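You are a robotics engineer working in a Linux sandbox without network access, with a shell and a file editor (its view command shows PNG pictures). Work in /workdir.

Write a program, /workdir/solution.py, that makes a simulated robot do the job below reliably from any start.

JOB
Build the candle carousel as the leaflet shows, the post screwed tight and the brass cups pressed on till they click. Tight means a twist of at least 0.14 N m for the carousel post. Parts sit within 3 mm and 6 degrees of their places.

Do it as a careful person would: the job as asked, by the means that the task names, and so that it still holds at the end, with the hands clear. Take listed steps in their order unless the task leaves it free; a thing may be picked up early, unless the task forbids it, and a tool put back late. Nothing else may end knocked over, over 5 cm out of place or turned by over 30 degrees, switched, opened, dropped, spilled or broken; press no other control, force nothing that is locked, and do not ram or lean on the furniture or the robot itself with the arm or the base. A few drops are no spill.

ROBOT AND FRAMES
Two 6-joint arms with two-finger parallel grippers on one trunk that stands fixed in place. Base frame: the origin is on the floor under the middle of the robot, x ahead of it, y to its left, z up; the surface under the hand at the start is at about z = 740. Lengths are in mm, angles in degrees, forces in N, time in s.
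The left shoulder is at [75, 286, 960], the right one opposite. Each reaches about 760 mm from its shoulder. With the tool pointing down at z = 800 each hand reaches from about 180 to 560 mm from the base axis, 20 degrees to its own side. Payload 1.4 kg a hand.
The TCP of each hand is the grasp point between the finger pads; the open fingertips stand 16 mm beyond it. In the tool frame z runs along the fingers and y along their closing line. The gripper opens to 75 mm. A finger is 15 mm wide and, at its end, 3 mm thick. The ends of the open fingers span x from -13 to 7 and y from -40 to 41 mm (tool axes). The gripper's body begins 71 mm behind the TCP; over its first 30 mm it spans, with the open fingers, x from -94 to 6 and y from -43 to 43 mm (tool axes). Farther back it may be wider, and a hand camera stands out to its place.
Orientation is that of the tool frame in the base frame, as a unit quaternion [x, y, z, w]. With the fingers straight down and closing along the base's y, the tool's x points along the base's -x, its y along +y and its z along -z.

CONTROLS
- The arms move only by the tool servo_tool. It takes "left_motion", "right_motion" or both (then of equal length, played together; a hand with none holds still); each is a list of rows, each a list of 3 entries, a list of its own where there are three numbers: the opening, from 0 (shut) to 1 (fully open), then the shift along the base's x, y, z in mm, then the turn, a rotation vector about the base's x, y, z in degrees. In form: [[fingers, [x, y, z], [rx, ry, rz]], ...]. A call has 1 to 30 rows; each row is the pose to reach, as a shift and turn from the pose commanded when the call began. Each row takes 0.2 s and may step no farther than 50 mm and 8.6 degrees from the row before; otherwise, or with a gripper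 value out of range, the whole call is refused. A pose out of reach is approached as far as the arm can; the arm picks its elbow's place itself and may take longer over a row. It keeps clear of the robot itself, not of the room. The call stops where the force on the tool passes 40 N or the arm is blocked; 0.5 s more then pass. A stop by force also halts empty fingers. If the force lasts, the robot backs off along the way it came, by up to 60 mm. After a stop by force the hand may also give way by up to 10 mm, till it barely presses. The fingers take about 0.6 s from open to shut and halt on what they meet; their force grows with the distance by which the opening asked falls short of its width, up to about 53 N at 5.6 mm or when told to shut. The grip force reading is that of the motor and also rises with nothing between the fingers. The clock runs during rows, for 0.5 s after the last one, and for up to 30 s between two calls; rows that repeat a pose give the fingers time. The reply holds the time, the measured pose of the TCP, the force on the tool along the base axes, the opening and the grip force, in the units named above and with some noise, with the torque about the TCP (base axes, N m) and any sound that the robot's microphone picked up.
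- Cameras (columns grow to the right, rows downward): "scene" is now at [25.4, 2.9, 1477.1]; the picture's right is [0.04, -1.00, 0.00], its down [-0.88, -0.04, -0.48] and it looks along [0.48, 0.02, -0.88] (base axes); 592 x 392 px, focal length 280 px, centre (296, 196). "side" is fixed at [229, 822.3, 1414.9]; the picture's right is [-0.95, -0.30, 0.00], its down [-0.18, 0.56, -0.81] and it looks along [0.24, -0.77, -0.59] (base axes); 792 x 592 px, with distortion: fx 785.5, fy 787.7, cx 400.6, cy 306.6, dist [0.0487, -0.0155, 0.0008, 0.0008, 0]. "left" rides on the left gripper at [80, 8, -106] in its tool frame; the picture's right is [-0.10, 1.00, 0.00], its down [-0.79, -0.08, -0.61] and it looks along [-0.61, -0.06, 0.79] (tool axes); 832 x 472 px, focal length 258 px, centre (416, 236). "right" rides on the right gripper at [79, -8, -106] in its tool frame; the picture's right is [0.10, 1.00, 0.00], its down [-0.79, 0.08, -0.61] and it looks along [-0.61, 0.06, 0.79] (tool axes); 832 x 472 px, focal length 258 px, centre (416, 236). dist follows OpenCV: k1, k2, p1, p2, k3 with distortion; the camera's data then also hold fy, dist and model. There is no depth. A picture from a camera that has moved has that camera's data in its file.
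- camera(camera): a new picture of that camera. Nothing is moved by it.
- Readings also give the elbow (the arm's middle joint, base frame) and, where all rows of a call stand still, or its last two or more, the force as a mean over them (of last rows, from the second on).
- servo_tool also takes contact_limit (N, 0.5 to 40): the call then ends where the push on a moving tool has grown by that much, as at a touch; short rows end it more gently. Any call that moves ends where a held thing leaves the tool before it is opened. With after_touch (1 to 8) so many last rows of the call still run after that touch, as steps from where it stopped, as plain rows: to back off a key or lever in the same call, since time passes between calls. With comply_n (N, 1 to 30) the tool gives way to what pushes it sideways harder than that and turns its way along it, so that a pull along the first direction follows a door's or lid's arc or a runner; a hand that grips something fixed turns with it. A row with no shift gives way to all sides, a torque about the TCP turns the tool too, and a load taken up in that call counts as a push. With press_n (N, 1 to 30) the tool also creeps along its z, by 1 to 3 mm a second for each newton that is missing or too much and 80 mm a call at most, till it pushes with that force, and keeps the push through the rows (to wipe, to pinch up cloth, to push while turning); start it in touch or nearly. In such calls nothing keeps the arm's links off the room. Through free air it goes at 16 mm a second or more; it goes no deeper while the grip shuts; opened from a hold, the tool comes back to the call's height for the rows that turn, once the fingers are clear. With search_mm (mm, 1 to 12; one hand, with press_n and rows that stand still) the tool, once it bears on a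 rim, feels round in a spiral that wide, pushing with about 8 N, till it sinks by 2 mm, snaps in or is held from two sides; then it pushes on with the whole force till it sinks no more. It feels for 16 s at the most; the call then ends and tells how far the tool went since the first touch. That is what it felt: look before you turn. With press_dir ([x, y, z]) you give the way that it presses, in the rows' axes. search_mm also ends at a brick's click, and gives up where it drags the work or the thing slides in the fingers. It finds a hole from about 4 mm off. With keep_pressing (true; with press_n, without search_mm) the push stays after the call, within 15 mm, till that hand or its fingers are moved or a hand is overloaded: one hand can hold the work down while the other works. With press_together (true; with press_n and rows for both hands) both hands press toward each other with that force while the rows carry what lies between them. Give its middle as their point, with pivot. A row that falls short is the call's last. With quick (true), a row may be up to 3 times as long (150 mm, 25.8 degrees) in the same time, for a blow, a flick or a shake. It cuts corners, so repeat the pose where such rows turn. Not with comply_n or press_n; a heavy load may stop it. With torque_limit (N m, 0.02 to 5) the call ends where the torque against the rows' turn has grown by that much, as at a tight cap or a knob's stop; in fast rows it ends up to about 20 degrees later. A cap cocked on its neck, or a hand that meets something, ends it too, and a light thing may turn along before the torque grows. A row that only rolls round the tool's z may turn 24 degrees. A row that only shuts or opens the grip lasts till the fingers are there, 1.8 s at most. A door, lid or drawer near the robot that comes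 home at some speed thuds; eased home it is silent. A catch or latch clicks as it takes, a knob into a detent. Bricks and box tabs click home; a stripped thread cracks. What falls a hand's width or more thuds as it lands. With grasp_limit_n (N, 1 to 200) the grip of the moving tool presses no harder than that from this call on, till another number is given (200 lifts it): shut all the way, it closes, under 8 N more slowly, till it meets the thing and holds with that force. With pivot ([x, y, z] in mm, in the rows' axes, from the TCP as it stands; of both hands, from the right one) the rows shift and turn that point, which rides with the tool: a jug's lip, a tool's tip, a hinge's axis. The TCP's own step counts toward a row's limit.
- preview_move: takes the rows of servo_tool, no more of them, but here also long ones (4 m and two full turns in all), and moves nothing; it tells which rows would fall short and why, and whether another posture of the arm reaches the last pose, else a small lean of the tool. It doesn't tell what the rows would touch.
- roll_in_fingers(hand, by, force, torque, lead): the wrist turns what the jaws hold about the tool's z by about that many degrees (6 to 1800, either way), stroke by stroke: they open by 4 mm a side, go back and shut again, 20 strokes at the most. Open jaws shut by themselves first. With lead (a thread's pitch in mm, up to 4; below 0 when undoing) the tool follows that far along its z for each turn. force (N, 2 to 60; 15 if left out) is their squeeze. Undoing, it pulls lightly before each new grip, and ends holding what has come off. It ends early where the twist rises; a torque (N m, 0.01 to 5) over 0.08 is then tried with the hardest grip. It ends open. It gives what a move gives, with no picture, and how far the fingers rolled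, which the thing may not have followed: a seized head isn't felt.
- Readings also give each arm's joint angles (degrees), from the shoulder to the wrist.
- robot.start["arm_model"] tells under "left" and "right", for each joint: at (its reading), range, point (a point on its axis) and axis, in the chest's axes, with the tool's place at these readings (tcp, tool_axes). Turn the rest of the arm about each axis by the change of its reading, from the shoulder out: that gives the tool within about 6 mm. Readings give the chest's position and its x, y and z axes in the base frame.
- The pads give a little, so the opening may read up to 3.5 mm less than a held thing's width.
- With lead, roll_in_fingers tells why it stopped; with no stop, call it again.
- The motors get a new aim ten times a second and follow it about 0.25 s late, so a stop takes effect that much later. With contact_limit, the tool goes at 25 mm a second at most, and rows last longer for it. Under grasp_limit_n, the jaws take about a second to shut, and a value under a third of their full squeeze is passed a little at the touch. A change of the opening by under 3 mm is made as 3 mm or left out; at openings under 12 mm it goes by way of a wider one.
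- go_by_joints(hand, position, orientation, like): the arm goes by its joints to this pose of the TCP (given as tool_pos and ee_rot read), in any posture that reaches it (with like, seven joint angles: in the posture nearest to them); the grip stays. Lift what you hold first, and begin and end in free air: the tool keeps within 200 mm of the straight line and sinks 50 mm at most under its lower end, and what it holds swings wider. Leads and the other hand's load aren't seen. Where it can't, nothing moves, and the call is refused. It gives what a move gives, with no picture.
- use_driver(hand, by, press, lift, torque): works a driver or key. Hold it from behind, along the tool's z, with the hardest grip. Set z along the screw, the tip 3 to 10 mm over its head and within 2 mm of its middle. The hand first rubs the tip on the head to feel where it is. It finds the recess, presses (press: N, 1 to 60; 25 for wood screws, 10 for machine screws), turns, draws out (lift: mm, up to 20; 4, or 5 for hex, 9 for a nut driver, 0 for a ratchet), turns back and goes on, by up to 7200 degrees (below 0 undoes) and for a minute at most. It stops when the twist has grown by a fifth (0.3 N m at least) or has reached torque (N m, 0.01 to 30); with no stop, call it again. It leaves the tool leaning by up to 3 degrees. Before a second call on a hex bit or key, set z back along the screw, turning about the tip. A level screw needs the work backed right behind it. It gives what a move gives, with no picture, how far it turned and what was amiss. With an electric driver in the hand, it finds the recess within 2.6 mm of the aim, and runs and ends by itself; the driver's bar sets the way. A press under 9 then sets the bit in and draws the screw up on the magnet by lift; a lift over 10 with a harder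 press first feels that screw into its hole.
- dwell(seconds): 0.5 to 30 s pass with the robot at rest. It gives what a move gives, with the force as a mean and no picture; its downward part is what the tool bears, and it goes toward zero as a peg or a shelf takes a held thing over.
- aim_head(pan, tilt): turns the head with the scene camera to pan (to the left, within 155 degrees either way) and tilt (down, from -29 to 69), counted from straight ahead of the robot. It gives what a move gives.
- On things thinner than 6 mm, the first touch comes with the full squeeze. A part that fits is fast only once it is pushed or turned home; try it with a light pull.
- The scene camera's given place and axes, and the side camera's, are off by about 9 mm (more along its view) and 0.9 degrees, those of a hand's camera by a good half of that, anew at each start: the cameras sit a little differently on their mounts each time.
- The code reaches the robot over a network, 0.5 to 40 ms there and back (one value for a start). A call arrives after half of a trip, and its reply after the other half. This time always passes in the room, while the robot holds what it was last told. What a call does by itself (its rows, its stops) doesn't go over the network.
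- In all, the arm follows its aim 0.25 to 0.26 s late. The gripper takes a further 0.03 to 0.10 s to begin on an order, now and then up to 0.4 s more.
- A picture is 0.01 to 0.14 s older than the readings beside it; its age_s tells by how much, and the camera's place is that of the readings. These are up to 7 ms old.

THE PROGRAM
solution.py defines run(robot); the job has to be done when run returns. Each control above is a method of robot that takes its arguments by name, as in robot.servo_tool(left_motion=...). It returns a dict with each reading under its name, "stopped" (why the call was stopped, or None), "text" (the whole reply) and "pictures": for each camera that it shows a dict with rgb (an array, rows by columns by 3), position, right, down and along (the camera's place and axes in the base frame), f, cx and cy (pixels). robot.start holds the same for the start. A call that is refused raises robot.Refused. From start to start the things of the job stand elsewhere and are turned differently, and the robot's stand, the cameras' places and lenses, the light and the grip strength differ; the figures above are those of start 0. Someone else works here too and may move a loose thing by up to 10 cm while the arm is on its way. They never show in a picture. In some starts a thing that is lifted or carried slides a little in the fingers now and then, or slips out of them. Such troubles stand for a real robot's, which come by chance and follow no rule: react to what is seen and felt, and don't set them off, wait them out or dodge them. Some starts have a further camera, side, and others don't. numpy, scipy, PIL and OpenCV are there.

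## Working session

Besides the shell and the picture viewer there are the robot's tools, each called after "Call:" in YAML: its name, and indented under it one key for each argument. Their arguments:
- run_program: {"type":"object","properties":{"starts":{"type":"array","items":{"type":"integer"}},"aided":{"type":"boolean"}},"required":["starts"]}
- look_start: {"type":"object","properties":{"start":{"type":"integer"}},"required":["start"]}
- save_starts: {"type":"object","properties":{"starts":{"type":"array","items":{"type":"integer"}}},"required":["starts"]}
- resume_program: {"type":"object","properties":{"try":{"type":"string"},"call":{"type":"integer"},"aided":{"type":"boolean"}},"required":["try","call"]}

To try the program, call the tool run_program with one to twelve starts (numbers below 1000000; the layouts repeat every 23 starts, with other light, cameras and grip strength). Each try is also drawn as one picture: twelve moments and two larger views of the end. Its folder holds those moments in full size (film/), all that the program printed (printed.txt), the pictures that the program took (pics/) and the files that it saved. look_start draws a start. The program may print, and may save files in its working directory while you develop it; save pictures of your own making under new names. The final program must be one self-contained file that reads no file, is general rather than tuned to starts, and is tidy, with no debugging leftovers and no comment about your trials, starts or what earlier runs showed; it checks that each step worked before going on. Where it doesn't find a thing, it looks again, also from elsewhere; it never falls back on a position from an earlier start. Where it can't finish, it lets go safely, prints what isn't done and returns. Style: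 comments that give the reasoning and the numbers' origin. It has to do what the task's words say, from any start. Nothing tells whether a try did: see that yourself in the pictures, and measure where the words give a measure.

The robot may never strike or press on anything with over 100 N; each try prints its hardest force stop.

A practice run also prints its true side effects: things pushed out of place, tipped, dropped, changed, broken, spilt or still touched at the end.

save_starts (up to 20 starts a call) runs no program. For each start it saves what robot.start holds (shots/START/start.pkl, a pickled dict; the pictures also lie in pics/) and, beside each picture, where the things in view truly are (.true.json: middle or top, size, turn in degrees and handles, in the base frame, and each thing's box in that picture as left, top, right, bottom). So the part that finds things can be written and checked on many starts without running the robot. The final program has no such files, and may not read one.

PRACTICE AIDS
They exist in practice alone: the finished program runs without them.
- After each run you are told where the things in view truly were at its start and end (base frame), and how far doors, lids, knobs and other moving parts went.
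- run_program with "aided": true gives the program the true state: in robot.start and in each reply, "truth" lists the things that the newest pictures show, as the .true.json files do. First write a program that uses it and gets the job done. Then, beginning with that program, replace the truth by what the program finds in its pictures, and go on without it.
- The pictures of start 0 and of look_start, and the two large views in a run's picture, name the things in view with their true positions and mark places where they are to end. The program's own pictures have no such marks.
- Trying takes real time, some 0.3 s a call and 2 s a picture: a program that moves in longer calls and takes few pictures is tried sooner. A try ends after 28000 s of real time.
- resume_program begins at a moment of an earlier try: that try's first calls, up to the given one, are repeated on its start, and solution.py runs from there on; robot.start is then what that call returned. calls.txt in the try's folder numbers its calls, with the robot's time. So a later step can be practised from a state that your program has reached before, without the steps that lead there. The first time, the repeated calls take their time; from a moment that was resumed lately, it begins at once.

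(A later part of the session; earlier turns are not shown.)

```bash
cd /workdir; cat src/i_bench.py src/j_handle.py
```

```text
# ---------------------------------------------------------------------------------------------
# Looking over the table and moving about it
# ---------------------------------------------------------------------------------------------

# TCP, yaw and pitch from which the left camera sees its half of the table and the middle, each
# place from several sides. The right arm mirrors them.
TABLE_VIEWS = [((260, 380, 965), 0, -8), ((260, 170, 965), 0, -8), ((290, 20, 945), -70, 0),
               ((470, 100, 940), -25, 10), ((500, 330, 940), 0, 10), ((430, 400, 940), -80, 0),
               ((380, 100, 940), 55, 0)]
PARKED = ((230, 430, 980), 25, 5)


def view_posture(arm, view):
    position, yaw, pitch = view
    return inverse(arm.side, tool_pose(np.multiply(position, [1, arm.side, 1]),
                                       yaw * arm.side, pitch))[0]


def views_of(arm, point, count, height=935):
    """Postures, as unlike each other as can be, in which the camera sees a point well."""
    poses = []
    for yaw, pitch, roll, across, up in itertools.product(
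            range(-120, 121, 20), (0, 15, 30), (-25, 0, 25), (-0.6, 0, 0.6), (0.25, 0.5)):
        pose = tool_pose([0, 0, height], yaw, pitch, roll)
        eye = pose @ arm.mount
        ray = unit(eye[:3, :3] @ [across, -up, 1])
        pose[:2, 3] = point[:2] - (eye[:3, 3] + ray * (TABLE + 20 - eye[2, 3]) / ray[2])[:2]
        if ray[2] < -0.6 and 270 < pose[0, 3] < 560 and pose[1, 3] * arm.side > -150:
            poses.append(pose)
    postures, slack = inverse(arm.side, np.reshape(poses, (-1, 4, 4)))
    postures, weight = postures[slack > 8], np.array([1, 1, 1, 1, 1, 0.4])
    if len(postures) <= count:
        return list(postures)
    chosen = [np.abs((postures - postures.mean(0)) * weight).sum(1).argmax()]
    while len(chosen) < count:
        chosen.append(norm((postures[:, None] - postures[chosen]) * weight).min(1).argmax())
    return sorted(postures[chosen], key=lambda posture: -posture[5])


def cover(shot, shape, poses):
    """For each pose, how well a shape covers its colour in a picture, from -1 to 1."""
    def share(points):
        uv = shot.project(np.c_[points, np.ones(len(points))] @ poses[:, :3].swapaxes(1, 2))
        seen = sample(shot.hidden, uv) < 0.5
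        return (sample(shot.colour(shape.colour), uv) * seen).sum(1) / (seen.sum(1) + 1)

    return share(shape.core) - share(shape.halo)


def best_overlap(shot, shape, poses):
    return poses[cover(shot, shape, poses).argmax()]


def hang(arm, part):
    """How far the fingers, or the part in them, reach below the TCP."""
    lowest = apply(arm.pose @ part.held, part.shape.corners)[:, 2].min() if part else np.inf
    return max(16, arm.pose[2, 3] - lowest)


ROTOR = ("hub", "vane")


class Bench:
    """The two arms, and what is known of the table."""

    def __init__(self, robot):
        self.arms = [Arm(robot, name) for name in ("left", "right")]
        self.base = shift([0, 0, TABLE])
        self.clutter, self.bare = np.zeros((0, 3)), None
        self.parts = []
        self.busy = list(self.arms)  # those that are not parked

    def built(self, name=None):
        return [p for p in self.parts if p.seat and name in (None, p.kind.name)]

    def loose(self, name):
        return [p for p in self.parts if not p.seat and p.kind.name == name]

    def room(self, without=None):
        return Room(self.clutter, self.base, [
            p for p in self.parts if p is not without and all(p is not a.load for a in self.arms)])

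    def on(self, bearer):
        return bearer.pose if bearer else self.base

    def set_base(self, pose):
        self.base = pose
        for part in sorted(self.built(), key=lambda part: list(KINDS).index(part.kind.name)):
            part.pose = self.on(part.seat.bearer) @ part.home

    def park(self, arm):
        if arm in self.busy:
            self.go(arm, view_posture(arm, PARKED), over=170)
            self.busy.remove(arm)

    def go(self, arm, posture, over=95):
        load = arm.load and apply(arm.load.held, arm.load.shape.skin[:150])
        stopped = arm.follow(route(arm, posture, self.room(), load, over))
        if stopped:
            raise Trouble(f"the {arm.name} arm was stopped on its way: {stopped}")

    def travel(self, arm, posture, over=95):
        """Only one arm at a time is over the table, so they never meet."""
        for other in self.arms:
            if other is not arm:
                self.park(other)
        if arm not in self.busy:
            self.busy.append(arm)
        self.go(arm, posture, over)

    def pictures(self, arm, postures):
        shots = []
        for posture in postures:
            lowest = TABLE + (229 if self.built("hub") else 170) + hang(arm, arm.load)
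            self.travel(arm, raised(arm, posture, lowest)[-1], over=170)
            shots.append(arm.look())
            if arm.load:
                shots[-1].hidden[shots[-1].mask(arm.load.shape, arm.pose @ arm.load.held, 12) > 0] = 1
        return shots

    def first_look(self):
        """Calibrates both arms and surveys the table."""
        shots = []
        for arm in self.arms:
            own = self.pictures(arm, [view_posture(arm, view) for view in TABLE_VIEWS])
            find_mount(arm, own)
            shots += [arm.place(shot) for shot in own]
            shots += self.pictures(arm, views_of(arm, spot_base(shots)[:3, 3], 5))
        self.base = calibrate(self.arms, shots)
        self.take_stock(shots)

    def look_again(self, round_):
        """Surveys the table anew, each round from slightly different places."""
        shots = []
        for arm in sorted(self.arms, key=lambda arm: arm not in self.busy):
            aside = [*polar(25 * (round_ > 0), 137 * round_), 0]
            shots += self.pictures(arm, [view_posture(arm, (np.add(position, aside), yaw, pitch))
                                         for position, yaw, pitch in TABLE_VIEWS])
        self.find_base(shots)
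        self.take_stock(shots)

    def group(self, bearer=None):
        """The base, or a part on it, with all that it bears; the rotor turns by itself."""
        others = [(part.showing, inv(self.on(bearer)) @ part.pose) for part in self.built()
                  if (part.seat.bearer is bearer if bearer else part.kind.name not in ROTOR)]
        if bearer:
            return Group(bearer.shape, others)
        taken = [cup.seat.number for cup in self.built("cup")]
        return Group(BASE, others + [(PIN, shift([*pin, 20])) for k, pin in enumerate(PINS)
                                     if k not in taken])

    def find_base(self, shots):
        """Finds the base with all that is built on it, wherever it has been put."""
        spot = spot_base(shots)
        middle = spot[:3, 3] + 20 * Z
        shots = sorted((s for s in shots if s.sees(s.project([middle]))[0]),
                       key=lambda s: norm(s.eye[:3, 3] - middle))[:5]
        group = self.group()
        spot = Fit(shots, RIM, spot, [20, 20, 0.5, 0.1, 0.1, 0.1], (16, 11, 7, 5, 3)).pose
        turns = np.arange(-180, 180, 2)
        poses = np.array([spot @ turn((heading(self.base[:, 0]) + a) * Z) for a in turns])
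        # Of turns that look alike, the least is taken.
        merit = sum(cover(shot, shape, poses @ at) for shot in shots for shape, at in group.others)
        fit = Fit(shots, group, poses[(merit - np.abs(turns) / 180 * len(shots) / 2).argmax()],
                  [5, 5, 0.5, 0.1, 0.1, 4])
        if fit.share < 0.35:
            raise Trouble("the base is not in sight")
        self.set_base(fit.pose)
        for hub in self.built("hub"):
            group = self.group(hub)
            poses = np.array([hub.pose @ turn(a * Z) for a in turns])
            merit = sum(cover(shot, shape, poses @ at) for shot in shots for shape, at in group.others)
            start = poses[(merit - np.abs(turns) / 180 * len(shots) / 2).argmax()]
            start = start if group.others else best_turn(shots, HUB, start, 60)
            pose = Fit(shots, group, start, [1, 1, 1, 1, 1, 4]).pose
            hub.home = inv(hub.seat.bearer.pose) @ pose
            self.set_base(self.base)

    def take_stock(self, shots):
        """Finds all loose parts and everything that is in the way."""
        survey = Survey(shots)
        for part in self.built():
            bearer = part.seat.bearer
            if bearer and not bearer.seat or survey.presence(part.shape, part.pose) < -0.05:
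                print(f"a {part.kind.name} has left its seat")
                part.seat = None
        old, self.parts = self.parts, self.built() + [arm.load for arm in self.arms if arm.load]
        for name, kind in KINDS.items():
            missing = kind.count - sum(part.kind is kind for part in self.parts)
            for pose in survey.find(kind, [p.pose for p in self.built(name)])[:missing] if missing else []:
                self.parts.append(Part(kind, pose))
                for other in old:
                    if other.kind is kind and overlap(kind, pose, other.pose):
                        self.parts[-1].failures = other.failures
        self.clutter, self.bare = map_clutter(shots, [(BASE, self.base)] + [
            (p.shape, p.pose) for p in self.parts if not any(p is arm.load for arm in self.arms)])


# ---------------------------------------------------------------------------------------------
# Taking and putting
# ---------------------------------------------------------------------------------------------

def hover(arm, tool, wanted):
    """The posture that far out from a tool pose, or as far out as the arm reaches."""
    postures, slack = arm.solve(np.array([lifted(tool, d) for d in np.arange(0, wanted + 1, 5.0)]))
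    return postures[max(np.argmin(np.r_[slack, 0] > 1) - 1, 0)]


def spun_like(kind, pose, other):
    """A round part's pose, turned about its own axis to match another."""
    return pose @ turn(heading((inv(pose) @ other)[:, 0]) * Z) if kind.round else pose


# For each kind: what bears it, its homes there, the height above its home at which it meets
# the rim, and the height below which it is surely in. The post's home is where its thread takes.
FITS = {"post": (None, [shift(25.5 * Z)], 8.5, 1.5),
        "tree": (None, [shift([*hole, 15]) for hole in HOLES], 7, 3),
        "cup": (None, [shift([*pin, 20]) for pin in PINS], 6.5, 3.6),
        "candle": ("cup", [shift(12 * Z)], 12.4, 3),
        "hub": ("post", [shift(125.5 * Z)], 11, 3),
        "vane": ("hub", [slot @ shift([19.5, 0, 31]) for slot in SLOTS], 13, 3)}


class Seat:
    """A place for a part: `home` is its pose on the part that bears it, or else on the base."""

    def __init__(self, bench, name, bearer, number):
        self.bench, self.bearer, self.number = bench, bearer, number
        _, homes, self.depth, self.inside = FITS[name]
        self.home = homes[number]
        self.hides = {"tree": 5, "candle": 12.4, "vane": 13}.get(name, -1)

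    @property
    def pose(self):
        return self.bench.on(self.bearer) @ self.home


class Hands(Bench):
    def sight(self, shot, part, wide):
        """Updates a loose part's pose from a close picture."""
        prior, upright = part.pose, part.kind.round and abs(part.pose[2, 2]) > 0.98
        lean = 0.3 if upright else 4
        fit = Fit([shot], part.showing, prior, [3, 3, 1.5, lean, lean, 4], (6, 4, 3, 2))
        if wide and fit.share < 0.9:
            about = apply(prior, part.shape.middle)
            start = best_overlap(shot, part.shape, np.array([
                twist([x, y, 0, 0, 0, yaw], about) @ prior for x in range(-15, 16, 3)
                for y in range(-15, 16, 3) for yaw in ([0] if upright else range(-16, 17, 4))]))
            fit = max(fit, Fit([shot], part.showing, start, [6, 6, 1.5, lean, lean, 6]),
                      key=lambda fit: fit.share)
        if fit.share < 0.45:
            raise Trouble(f"a {part.kind.name} is not where it was")
        part.pose = fit.pose

    def take(self, leg):
        arm, part, grasp = leg.arm, leg.part, leg.grasp
        tool = inv(part.pose) @ leg.take
        arm.opening = grasp.opening
        self.travel(arm, hover(arm, leg.take, 75))
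        self.sight(arm.look(), part, True)
        arm.follow([hover(arm, part.pose @ tool, 60)])
        arm.move(lifted(part.pose @ tool, 14), contact_limit=20)
        self.sight(arm.look(), part, False)
        arm.settle(lifted(part.pose @ tool, 14), (1.5, 1.5, 4))
        arm.lean(gap(part.pose @ tool, arm.pose)[:3], rows=5, contact_limit=20)
        arm.settle(part.pose @ tool, (1.2, 1.2, 1.5))
        # The pads centre the part and square it; only what lies along them stays as it was.
        offset = gap(inv(arm.pose) @ part.pose, inv(tool), apply(tool, PAD))
        part.held = part.gripped = twist(offset * [1, 0, 1, 0, 1, 0], PAD) @ inv(tool)
        arm.grip(0, 30)
        if abs(arm.width - grasp.width) > 4:
            raise Trouble(f"the fingers closed to {arm.width:.1f} mm on a {part.kind.name}")
        arm.load, arm.load_width, part.choice = part, arm.width, leg.choice
        arm.move(shift(30 * Z) @ arm.pose)

    def feel_held(self, shot, part, sunk=-1):
        """Updates how the part lies in the fingers, in which it may have slid.

        One picture hardly tells how far away it is. So each fit starts anew from how it was
        gripped, and errors along the line of sight don't add up.
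        """
        prior, shape = shot.tool @ part.gripped, part.shape.sunk(sunk)
        fit = Fit([shot], shape, prior, [0.8, 0.5, 1, 0.7, 1.2, 0.7], (5, 3, 2, 2),
                  shot.tool @ part.held, shot.tool)
        if fit.share < 0.7:
            slid = best_overlap(shot, shape, np.array([
                shot.tool @ twist([x, 0, z, 0, pitch, 0], PAD) @ part.held for x in range(-6, 7, 2)
                for z in range(-4, 11, 2) for pitch in range(-24, 25, 4)]))
            other = max((Fit([shot], shape, prior, [3, 0.5, 4, 1, 6, 1], start=start, axes=shot.tool)
                         for start in (slid, fit.pose)), key=lambda fit: fit.share)
            if other.share > fit.share + 0.12:
                fit, part.gripped = other, inv(shot.tool) @ other.pose
        part.held = inv(shot.tool) @ fit.pose

    def find_seat(self, shot, bearer, wide):
        """Updates the base and the part that bears a seat."""
        load = shot.arm.load
        held = (shot.mask(load.shape, shot.tool @ load.held, 1) if load
                else np.zeros(shot.hidden.shape, np.uint8))
        rotor = sum(shot.mask(p.shape, p.pose, 2) for p in self.built("hub") + self.built("vane"))
        fit = Fit([shot], self.group(), self.base, [2, 2, 2, 0.3, 0.3, 1], (4, 3, 2),
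                  covered=[held + rotor])
        if wide or fit.share < 0.62:
            fit = max(fit, Fit([shot], self.group(), self.base, [5, 5, 3, 0.5, 0.5, 3],
                               (16, 11, 7, 4, 3, 2), covered=[held + rotor]),
                      key=lambda fit: fit.share)
        if fit.share < 0.4:
            raise Trouble("the base is not where it was")
        self.set_base(fit.pose)
        if bearer:
            # The hub spins on its spindle, and rocks on it by about 3 degrees.
            spins = bearer.shape is HUB
            spread = [2, 2, 1.5, 2, 2, 5] if spins else [0.7, 0.7, 0.5, 0.5, 0.5, 0.1]
            prior = spun_like(bearer.kind, bearer.seat.pose, bearer.pose)
            fits = [Fit([shot], self.group(bearer), start, spread, (5, 3, 2), covered=[held])
                    for start in [prior] + spins * [best_turn([shot], HUB, prior, 60)]]
            fit = max(fits, key=lambda fit: fit.share)
            if fit.share < 0.35:
                raise Trouble(f"the {bearer.kind.name} is not where it was")
            bearer.home = inv(self.on(bearer.seat.bearer)) @ fit.pose
            self.set_base(self.base)

    def target(self, leg, height):
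        """The tool pose in which the held part is that far above its goal."""
        part = leg.part
        goal = leg.seat.pose if leg.seat else leg.goal
        return shift(height * Z) @ spun_like(part.kind, goal, leg.put @ part.held) @ inv(part.held)

    def observe(self, leg, wide=False):
        """A new picture of part and seat; returns how far the part is from its home."""
        shot = leg.arm.look()
        sunk = leg.seat.hides - (shot.tool @ leg.part.held - leg.seat.pose)[2, 3]
        self.feel_held(shot, leg.part, sunk + 1 if sunk > 2 and leg.seat.hides > 0 else -1)
        self.find_seat(shot, leg.seat.bearer, wide)
        return (leg.arm.pose @ leg.part.held - leg.seat.pose)[:3, 3]

    def let_go(self, leg):
        arm = leg.arm
        arm.grip(min(leg.grasp.width + 10, 75))
        self.back_out(arm)

    def back_out(self, arm, distance=40):
        arm.move(arm.tool(hover(arm, arm.pose, distance)), 0.3)

    def set_down(self, leg):
        arm, part = leg.arm, leg.part
        self.travel(arm, hover(arm, self.target(leg, 0), 35))
        self.feel_held(arm.look(), part)
        arm.move(self.target(leg, 10))
        lead = arm.lead
        arm.lean(gap(self.target(leg, -7), arm.pose)[2] * Z, rows=6)
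        arm.relax(lead)
        part.pose = arm.pose @ part.held
        self.let_go(leg)

    def line_up(self, leg):
        """Brings the held part to 3 mm over the rim, as exactly as friction lets it."""
        height = leg.seat.depth + 3
        for _ in range(3):
            leg.arm.settle(self.target(leg, height), (0.5, 0.5, 1.2), 5)
            miss = self.observe(leg)
            if norm(miss[:2]) < 1.2 and miss[2] > height - 2:
                break
        return miss

    def feel_down(self, leg, radius):
        """Lowers the part in small circles till it is held up, pushing with 3 N or so.

        A move misses by about a mm, which is more than the chamfers forgive. The circles take
        the part over the hole while it barely touches, and keep it from jamming on the way in.
        """
        arm, step = leg.arm, 3.5
        top = arm.pose[2, 3]
        for turns in range(1, 9):
            arm.lean(*[[*polar(radius * (k < 9), 45 * k + 100 * turns), -step * k / 9]
                       for k in range(1, 10)], rows=1)
            if turns * step - (top - arm.pose[2, 3]) > 4.5:
                break

    def insert(self, leg):
        """Brings the held part home in its seat, and stops pushing."""
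        arm, depth = leg.arm, leg.seat.depth
        self.travel(arm, hover(arm, self.target(leg, 0), depth + 35))
        self.observe(leg, True)
        arm.move(self.target(leg, depth + 9), 0.3)
        for attempt in range(6):
            self.line_up(leg)
            lead, snaps = arm.lead, arm.snaps
            self.feel_down(leg, 2 + attempt % 3 / 2)
            height = self.observe(leg)[2]
            home = height < leg.seat.inside and self.press(leg, lead, snaps)
            arm.relax(lead)
            if home:
                return
            arm.lean((depth + 8 - height) * Z)
        raise Trouble(f"a {leg.part.kind.name} does not go into its seat")

    def press(self, leg, lead, snaps):
        """Pushes a cup straight down, harder and harder till it snaps."""
        arm = leg.arm
        if leg.part.kind.name != "cup":
            return True
        arm.grip(0)
        floating, foot = arm.posture + lead, (arm.pose @ leg.part.held)[:3, 3]
        for newtons in range(12, 45, 4):
            stopped = arm.follow([floating + arm.spring(-newtons * Z, foot)], 0.3)
            if stopped or arm.snaps > snaps:
                break
        return arm.snaps > snaps
```

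```bash
cd /workdir; cat src/k_job.py; cat exp5.py; cat see.py; cat lg2.py; cat off.py; cat resume.txt only.txt; ls runs
```

```text
# ---------------------------------------------------------------------------------------------
# The job
# ---------------------------------------------------------------------------------------------

class Builder(Hands):
    def __init__(self, robot):
        super().__init__(robot)
        self.tight = False

    def free_seats(self, name):
        bearer, homes = FITS[name][:2]
        taken = [(part.seat.bearer, part.seat.number) for part in self.built(name)]
        return [Seat(self, name, b, k) for b in (self.built(bearer) if bearer else [None])
                for k in range(len(homes)) if (b, k) not in taken]

    def plan(self, name):
        """The cheapest next carry; parts are only set down on the way if that is much easier."""
        seats = self.free_seats(name)
        parts = [arm.load for arm in self.arms if arm.load] or self.loose(name)
        if not parts:
            raise Trouble(f"no loose {name} is in sight")
        rooms = [self.room(part) for part in parts]
        leg = min((Leg(self.arms, part, seats, room) for part, room in zip(parts, rooms)),
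                  key=lambda leg: leg.cost)
        for part, room in zip(parts, rooms):
            if leg.cost > (4.5 if part is parts[0] else 9):
                leg = min(leg, Leg(self.arms, part, seats, room,
                                   *resting_places(part.kind, part, room, self.bare)),
                          key=lambda leg: leg.cost)
        if not np.isfinite(leg.cost):
            raise Trouble(f"no hand can bring a {name} to its seat")
        return leg

    def screw(self, post):
        """Turns the post home, stroke by stroke."""
        spins = np.array([turn(a * Z) for a in range(180, -181, -4)])
        room, options = self.room(post), []
        for arm, grasp in itertools.product(self.arms, GRASPS["post"][2:8]):
            tools = shift(post.pose[:3, 3]) @ spins @ grasp.pose
            postures, slack = arm.solve(tools)
            good = ((slack > 5) & (arm.solve(lifted(tools, 35))[1] > 0)
                    & (room.clearance(arm, postures, 45) > 10))
            runs, count = ndimage.label(good)
            options += [((runs == k).sum() - 10 * grasp.cost + postures[runs == k, 2].min() / 10,
                         arm, tools[runs == k]) for k in range(1, count + 1)]
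        if not options:
            raise Trouble("no hand can turn the post")
        _, arm, tools = max(options, key=lambda option: option[0])
        first = post.pose[:3, 3].copy()

        def arc(sink=0.0, back=0.0):
            """A stroke round the post; `back` of what the base has drifted is undone on the way."""
            drift = post.pose[:3, 3] - first
            return arm.solve(np.array([shift(drift * [1 - b, 1 - b, 1] - sink * Z) @ tool for b, tool
                                       in zip(np.linspace(0, back, len(tools)), tools)]))[0]

        def thread_left():
            shot = arm.look()
            self.find_seat(shot, None, True)
            fit = Fit([shot], POST, post.pose, [0.5, 0.5, 3, 0.5, 0.5, 1], (5, 3, 2))
            post.home = shift((inv(self.base) @ fit.pose)[2, 3] * Z)
            self.set_base(self.base)
            return post.home[2, 3] - 20

        arm.opening = 45
        self.travel(arm, hover(arm, tools[0], 60))
        thread_left()
        arm.move(arm.tool(arc()[0]))
        left = thread_left()
        for _ in range(30):
            arm.settle(arm.tool(arc()[0]), (1, 1, 3))
            lead = arm.lead
            arm.grip(0, 40)
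            arm.follow(arc(12)[:1])
            stopped = arm.follow(arc(13, 0.5), 1.0 if left > 1.3 else 0.6, torque_limit=0.25)
            arm.relax(lead)
            arm.grip(45)
            arm.follow(arc()[:np.abs(arc() - arm.posture).sum(1).argmin() + 1][::-1])
            left = thread_left()
            if stopped and "torque" in stopped and left < 0.8:
                self.tight, post.home = True, shift(20 * Z)
                self.set_base(self.base)
                return self.back_out(arm, 60)
        raise Trouble("the post does not get tight")

    def carry(self, leg):
        arm, part = leg.arm, leg.part
        part.failures[leg.choice] += 3  # stays only if this carry goes wrong
        if not arm.load:
            self.take(leg)
        if leg.seat:
            self.install(leg)
        else:
            self.set_down(leg)
        part.failures[leg.choice] -= 3

    def install(self, leg):
        arm, part = leg.arm, leg.part
        self.insert(leg)
        part.seat, part.home = leg.seat, leg.seat.home
        if part.kind.name == "hub":
            part.home = inv(leg.seat.bearer.pose) @ spun_like(part.kind, leg.seat.pose,
                                                              arm.pose @ part.held)
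        self.set_base(self.base)
        self.let_go(leg)
        self.check(arm.look(), part)

    def check(self, shot, part):
        """A part that has been let go has to sit at its home."""
        self.find_seat(shot, part.seat.bearer, False)
        fit = Fit([shot], part.showing, part.pose, [0.5, 0.5, 4, 2, 2, 2], (6, 4, 3, 2))
        off = gap(fit.pose, part.pose)
        if fit.share < 0.35 or off[2] > 2.8 or norm(off[3:5]) > 7:
            part.seat, part.pose = None, fit.pose
            raise Trouble(f"a {part.kind.name} does not sit in its seat")
        return fit

    def retreat(self):
        """Stops pushing, frees fingers that hold no part, and rises out of whatever is near."""
        for arm in self.busy:
            arm.relax(0)
            if not arm.load and arm.opening == 0:
                arm.grip(min(arm.width + 12, 75))
            self.back_out(arm, 30)

    def next_kind(self):
        held = [arm.load.kind.name for arm in self.arms if arm.load]
        return next(iter(held + [name for name, kind in KINDS.items()
                                 if len(self.built(name)) < kind.count]), None)

    def step(self):
        if self.built("post") and not self.tight:
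            self.screw(self.built("post")[0])
        else:
            self.carry(self.plan(self.next_kind()))

    def build(self):
        troubles, unsure = 0, False
        while self.next_kind() and troubles < 6:
            try:
                if unsure:
                    self.retreat()
                    self.look_again(troubles - 1)
                    unsure = False
                self.step()
            except Trouble as trouble:
                print("Trouble:", trouble)
                troubles, unsure = troubles + 1, True
import dev,main,numpy as np,pickle,traceback
from main import *
rng=np.random.default_rng(1); OUT=[]
class Done(Exception): pass
class J(dev.J):
  def miss(s,leg): return (leg.arm.pose@leg.part.held-leg.seat.pose)[:3,3]
  def trial(s,leg,mode,off):
    arm,seat=leg.arm,leg.seat; depth=seat.depth
    arm.move(s.target(leg,depth+22),.5); arm.move(s.target(leg,depth+8),0.3); m=s.observe(leg); free=arm.lead; b=s.base
    way=np.r_[off-m[:2],0]; down=(m[2]-depth+2.5)*Z; lag=gap(arm.aim,arm.reading)[:3]
    arm.lean(way-down/3,way-down); path=[]; floor=seat.inside
    for k in range(8):
        m=s.observe(leg) if k in(2,5) else s.miss(leg); path.append(m)
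        if m[2]<floor: break
        lead=gap(arm.aim,arm.reading)[:3]-lag
        if m[2]<depth-3.2: arm.lean(-5*Z-lead*[.5,.5,1]); continue
        e=np.r_[-m[:2]+polar(.8*(k>2),137*k),0]; u=unit(e)
        if mode=='tap': up=12*Z; arm.lean(up+.6*e,.6*e-np.clip(2.5+lead[2],-2,3)*Z); continue
        push=max(lead@u,0)*(k>0)+.5*norm(e)+1.5; arm.lean(u*min(push,8)-mode*Z-lead)
    e=s.observe(leg); arm.relax(free); arm.lean((depth+12-e[2])*Z)
    OUT.append(dict(name=leg.part.kind.name,choice=leg.choice%len(GRASPS[leg.part.kind.name]),mode=mode,path=np.array(path),e=e,base=gap(s.base,b),n=dev.R.n)); pickle.dump(OUT,open('out.pkl','wb'))
  def insert(s,leg):
    arm,depth=leg.arm,leg.seat.depth
    s.travel(arm,hover(arm,s.target(leg,0),depth+35)); s.observe(leg,True)
    for k in range(15): s.trial(leg,[1.,3.,'tap'][k%3],polar(2.5*(k>5),rng.uniform(0,360)))
    dev.save(); raise SystemExit
def go(robot):
    dev.J=J
    try: dev.go(robot)
    except SystemExit: pass
"development only: python see.py RUN START n1 n2 .. -> v/a.png with overlays; no numbers lists the shots"
import sys,glob,pickle,os,cv2,numpy as np,main,vw
np.set_printoptions(precision=1,suppress=True,linewidth=190)
def opened(run,k):
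    d=f'/workdir/runs/{int(run):03d}_start{k}'; D=pickle.load(open(d+'/dev.pkl','rb')); F=sorted(glob.glob(d+'/pics/*.png'),key=lambda f:int(os.path.basename(f).split('_')[0]))
    for s,f in zip(D['shots'][::-1],F[::-1]): s['file']=f
    D['by']={s['n']:s for s in D['shots']}; return D
def shot(s):
    S=main.Shot(dict(rgb=np.ascontiguousarray(cv2.imread(s['file'])[...,::-1]),f=s['f'],cx=s['centre'][0]+.5,cy=s['centre'][1]+.5),s['eye']); S.tool=s['tool']; S.width=s['width']; S.hidden=S.mask(main.gripper(S.width),S.tool,2).astype(np.float32); return S
def draw(S,fits,half=(110,90),z=2,at=None):
    c=np.int32(S.project(main.apply(S.tool,[0,0,12]) if at is None else at)); x0=int(np.clip(c[0]-half[0],0,832-2*half[0])); y0=int(np.clip(c[1]-half[1],0,472-2*half[1]))
    im=cv2.resize(np.ascontiguousarray(S.raw[y0:y0+2*half[1],x0:x0+2*half[0],::-1]),None,fx=z,fy=z,interpolation=cv2.INTER_CUBIC); im=np.uint8(255*(im/255)**.75)
    for shape,pose in fits:
        e=main.find_edges(S,shape,pose,2); uv=S.project(main.apply(pose,e[0]))
        for p,q,w in zip(uv,e[2],e[3]): cv2.circle(im,tuple(np.int32((p-[x0,y0]+.5)*z)),0,(0,255,0) if w>.2 and main.norm(p-q)<1.1 else (255,0,255),-1)
    return im
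if __name__=='__main__':
    o=dict(a.split('=') for a in sys.argv[1:] if '=' in a); A=[a for a in sys.argv[1:] if '=' not in a]; ims=[]; lab=[]
    if len(A)==2:
        for s in opened(*A)['shots']:
            if s['tag']!='pictures': print(s['n'],s['arm'][0],s['tag'],*['%s %.2f/%d %s'%(f['shape'],f['share'],f['count'],main.gap(f['pose'],f['prior'])) for f in s['fits']])
        sys.exit()
    k=A[1]
    for a in A[2:]:
        if ':' in a: k,a=a.split(':')
        s=opened(A[0],k)['by'][int(a)]; last={f['shape']:f for f in s['fits']}; h=int(o.get('h',90))
        ims.append(draw(shot(s),[] if 'raw' in o else [(getattr(main,n),f['pose']) for n,f in last.items() if n!='?'],(min(int(h*1.2),416),min(h,236)),float(o.get('z',2)))); lab.append(f'{k}:{a}')
    vw.montage(ims,int(o.get('c',3)),'v/a.png',lab)
"development only: python lg2.py RUN START from to : aim and hand relative to the first"
from jl import *
np.set_printoptions(precision=1)
a,b=map(int,sys.argv[3:5]); o=None; D=see.opened(*sys.argv[1:3]); M={m['n']:m for m in moves(*sys.argv[1:3])}
for n in range(a,b+1):
    if n in M:
        m=M[n]; o=m['rd'][:3,3] if o is None else o
        print(n,'%2d'%len(m['rows']),'step',np.array(m['rows'][-1][1]),'aim',m['aim'][:3,3]-o,'hand',m['rd'][:3,3]-o,'F',m['F'],'lead',np.array2string(m['lead'][:5],precision=2),m['stop'] or '')
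    elif n in D['by']:
        s=D['by'][n]; bs=[f for f in s['fits'] if f['shape']=='BASE']
        if bs: print(n,'   look: part',(inv(bs[-1]['pose'])@s['fits'][0]['pose'])[:3,3],'base',bs[-1]['pose'][:3,3])
"development only: offline look at checkpoints"
import dev,main,numpy as np,glob,time
from main import *
def ck(run,k,n):
    j=dev.load(f'/workdir/runs/{int(run):03d}_start{k}/ck_{n}.pkl'); j.__class__=main.Builder; return j
def desc(p):
    up=p[2,:3]; return '(%.0f,%.0f,%.0f) yaw %.0f up %s'%(*p[:3,3],heading(p[:,0]),np.round(up,1))
def plot(j,extra=(),path='v/a.png',scale=1.3):
    "top view: x up, y left"
    W,H=int(1300*scale),int(640*scale); im=np.full((H,W,3),60,np.uint8); f=lambda p:np.int32(np.c_[(650-np.atleast_2d(p)[:,1])*scale,(780-np.atleast_2d(p)[:,0])*scale])
    if j.bare is not None:
        for q in f(CORNER+CELL*np.argwhere(j.bare)): cv2.circle(im,tuple(q),3,(110,90,70),-1)
    c=j.clutter[j.clutter[:,2].argsort()]
    for p,q in zip(c,f(c)): v=int(min(255,90+(p[2]-740)*1.5)); cv2.circle(im,tuple(q),3,(v,v,v),-1)
    cv2.circle(im,tuple(f(j.base[:3,3])[0]),int(100*scale),(40,70,120),-1)
    col=dict(post=(120,170,220),tree=(0,200,0),cup=(0,220,255),candle=(0,0,255),hub=(60,60,220),vane=(170,230,250))
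    def sh(shape,pose,c,t=-1):
        for pc in shape.pieces:
            h=cv2.convexHull(f(apply(pose,pc))); cv2.fillConvexPoly(im,h,c) if t<0 else cv2.polylines(im,[h],True,c,t)
    for p in j.parts: sh(p.shape,p.pose,col[p.kind.name])
    for shape,pose,c in extra: sh(shape,pose,c,1)
    if path: cv2.imwrite(path,im)
    return im
025_start4 202
025_start2 261
025_start6 391
post tree cup candle hub
003_start0
004_start0
005_start0
006_start0
006_start12
006_start19
006_start3
006_start4
006_start8
007_start0
007_start3
008_start3
009_start3
010_start3
011_start3
012_start3
013_start3
014_start3
015_start3
016_start3
017_start0
017_start3
018_start0
018_start3
019_start0
020_start0
021_start0
022_start0
022_start3
023_start0
023_start3
024_start3
025_start0
025_start1
025_start2
025_start4
025_start5
025_start6
026_start0
027_start0
027_start4
027_start5
028_start4
029_start2
030_start4
031_start4
032_start2
```

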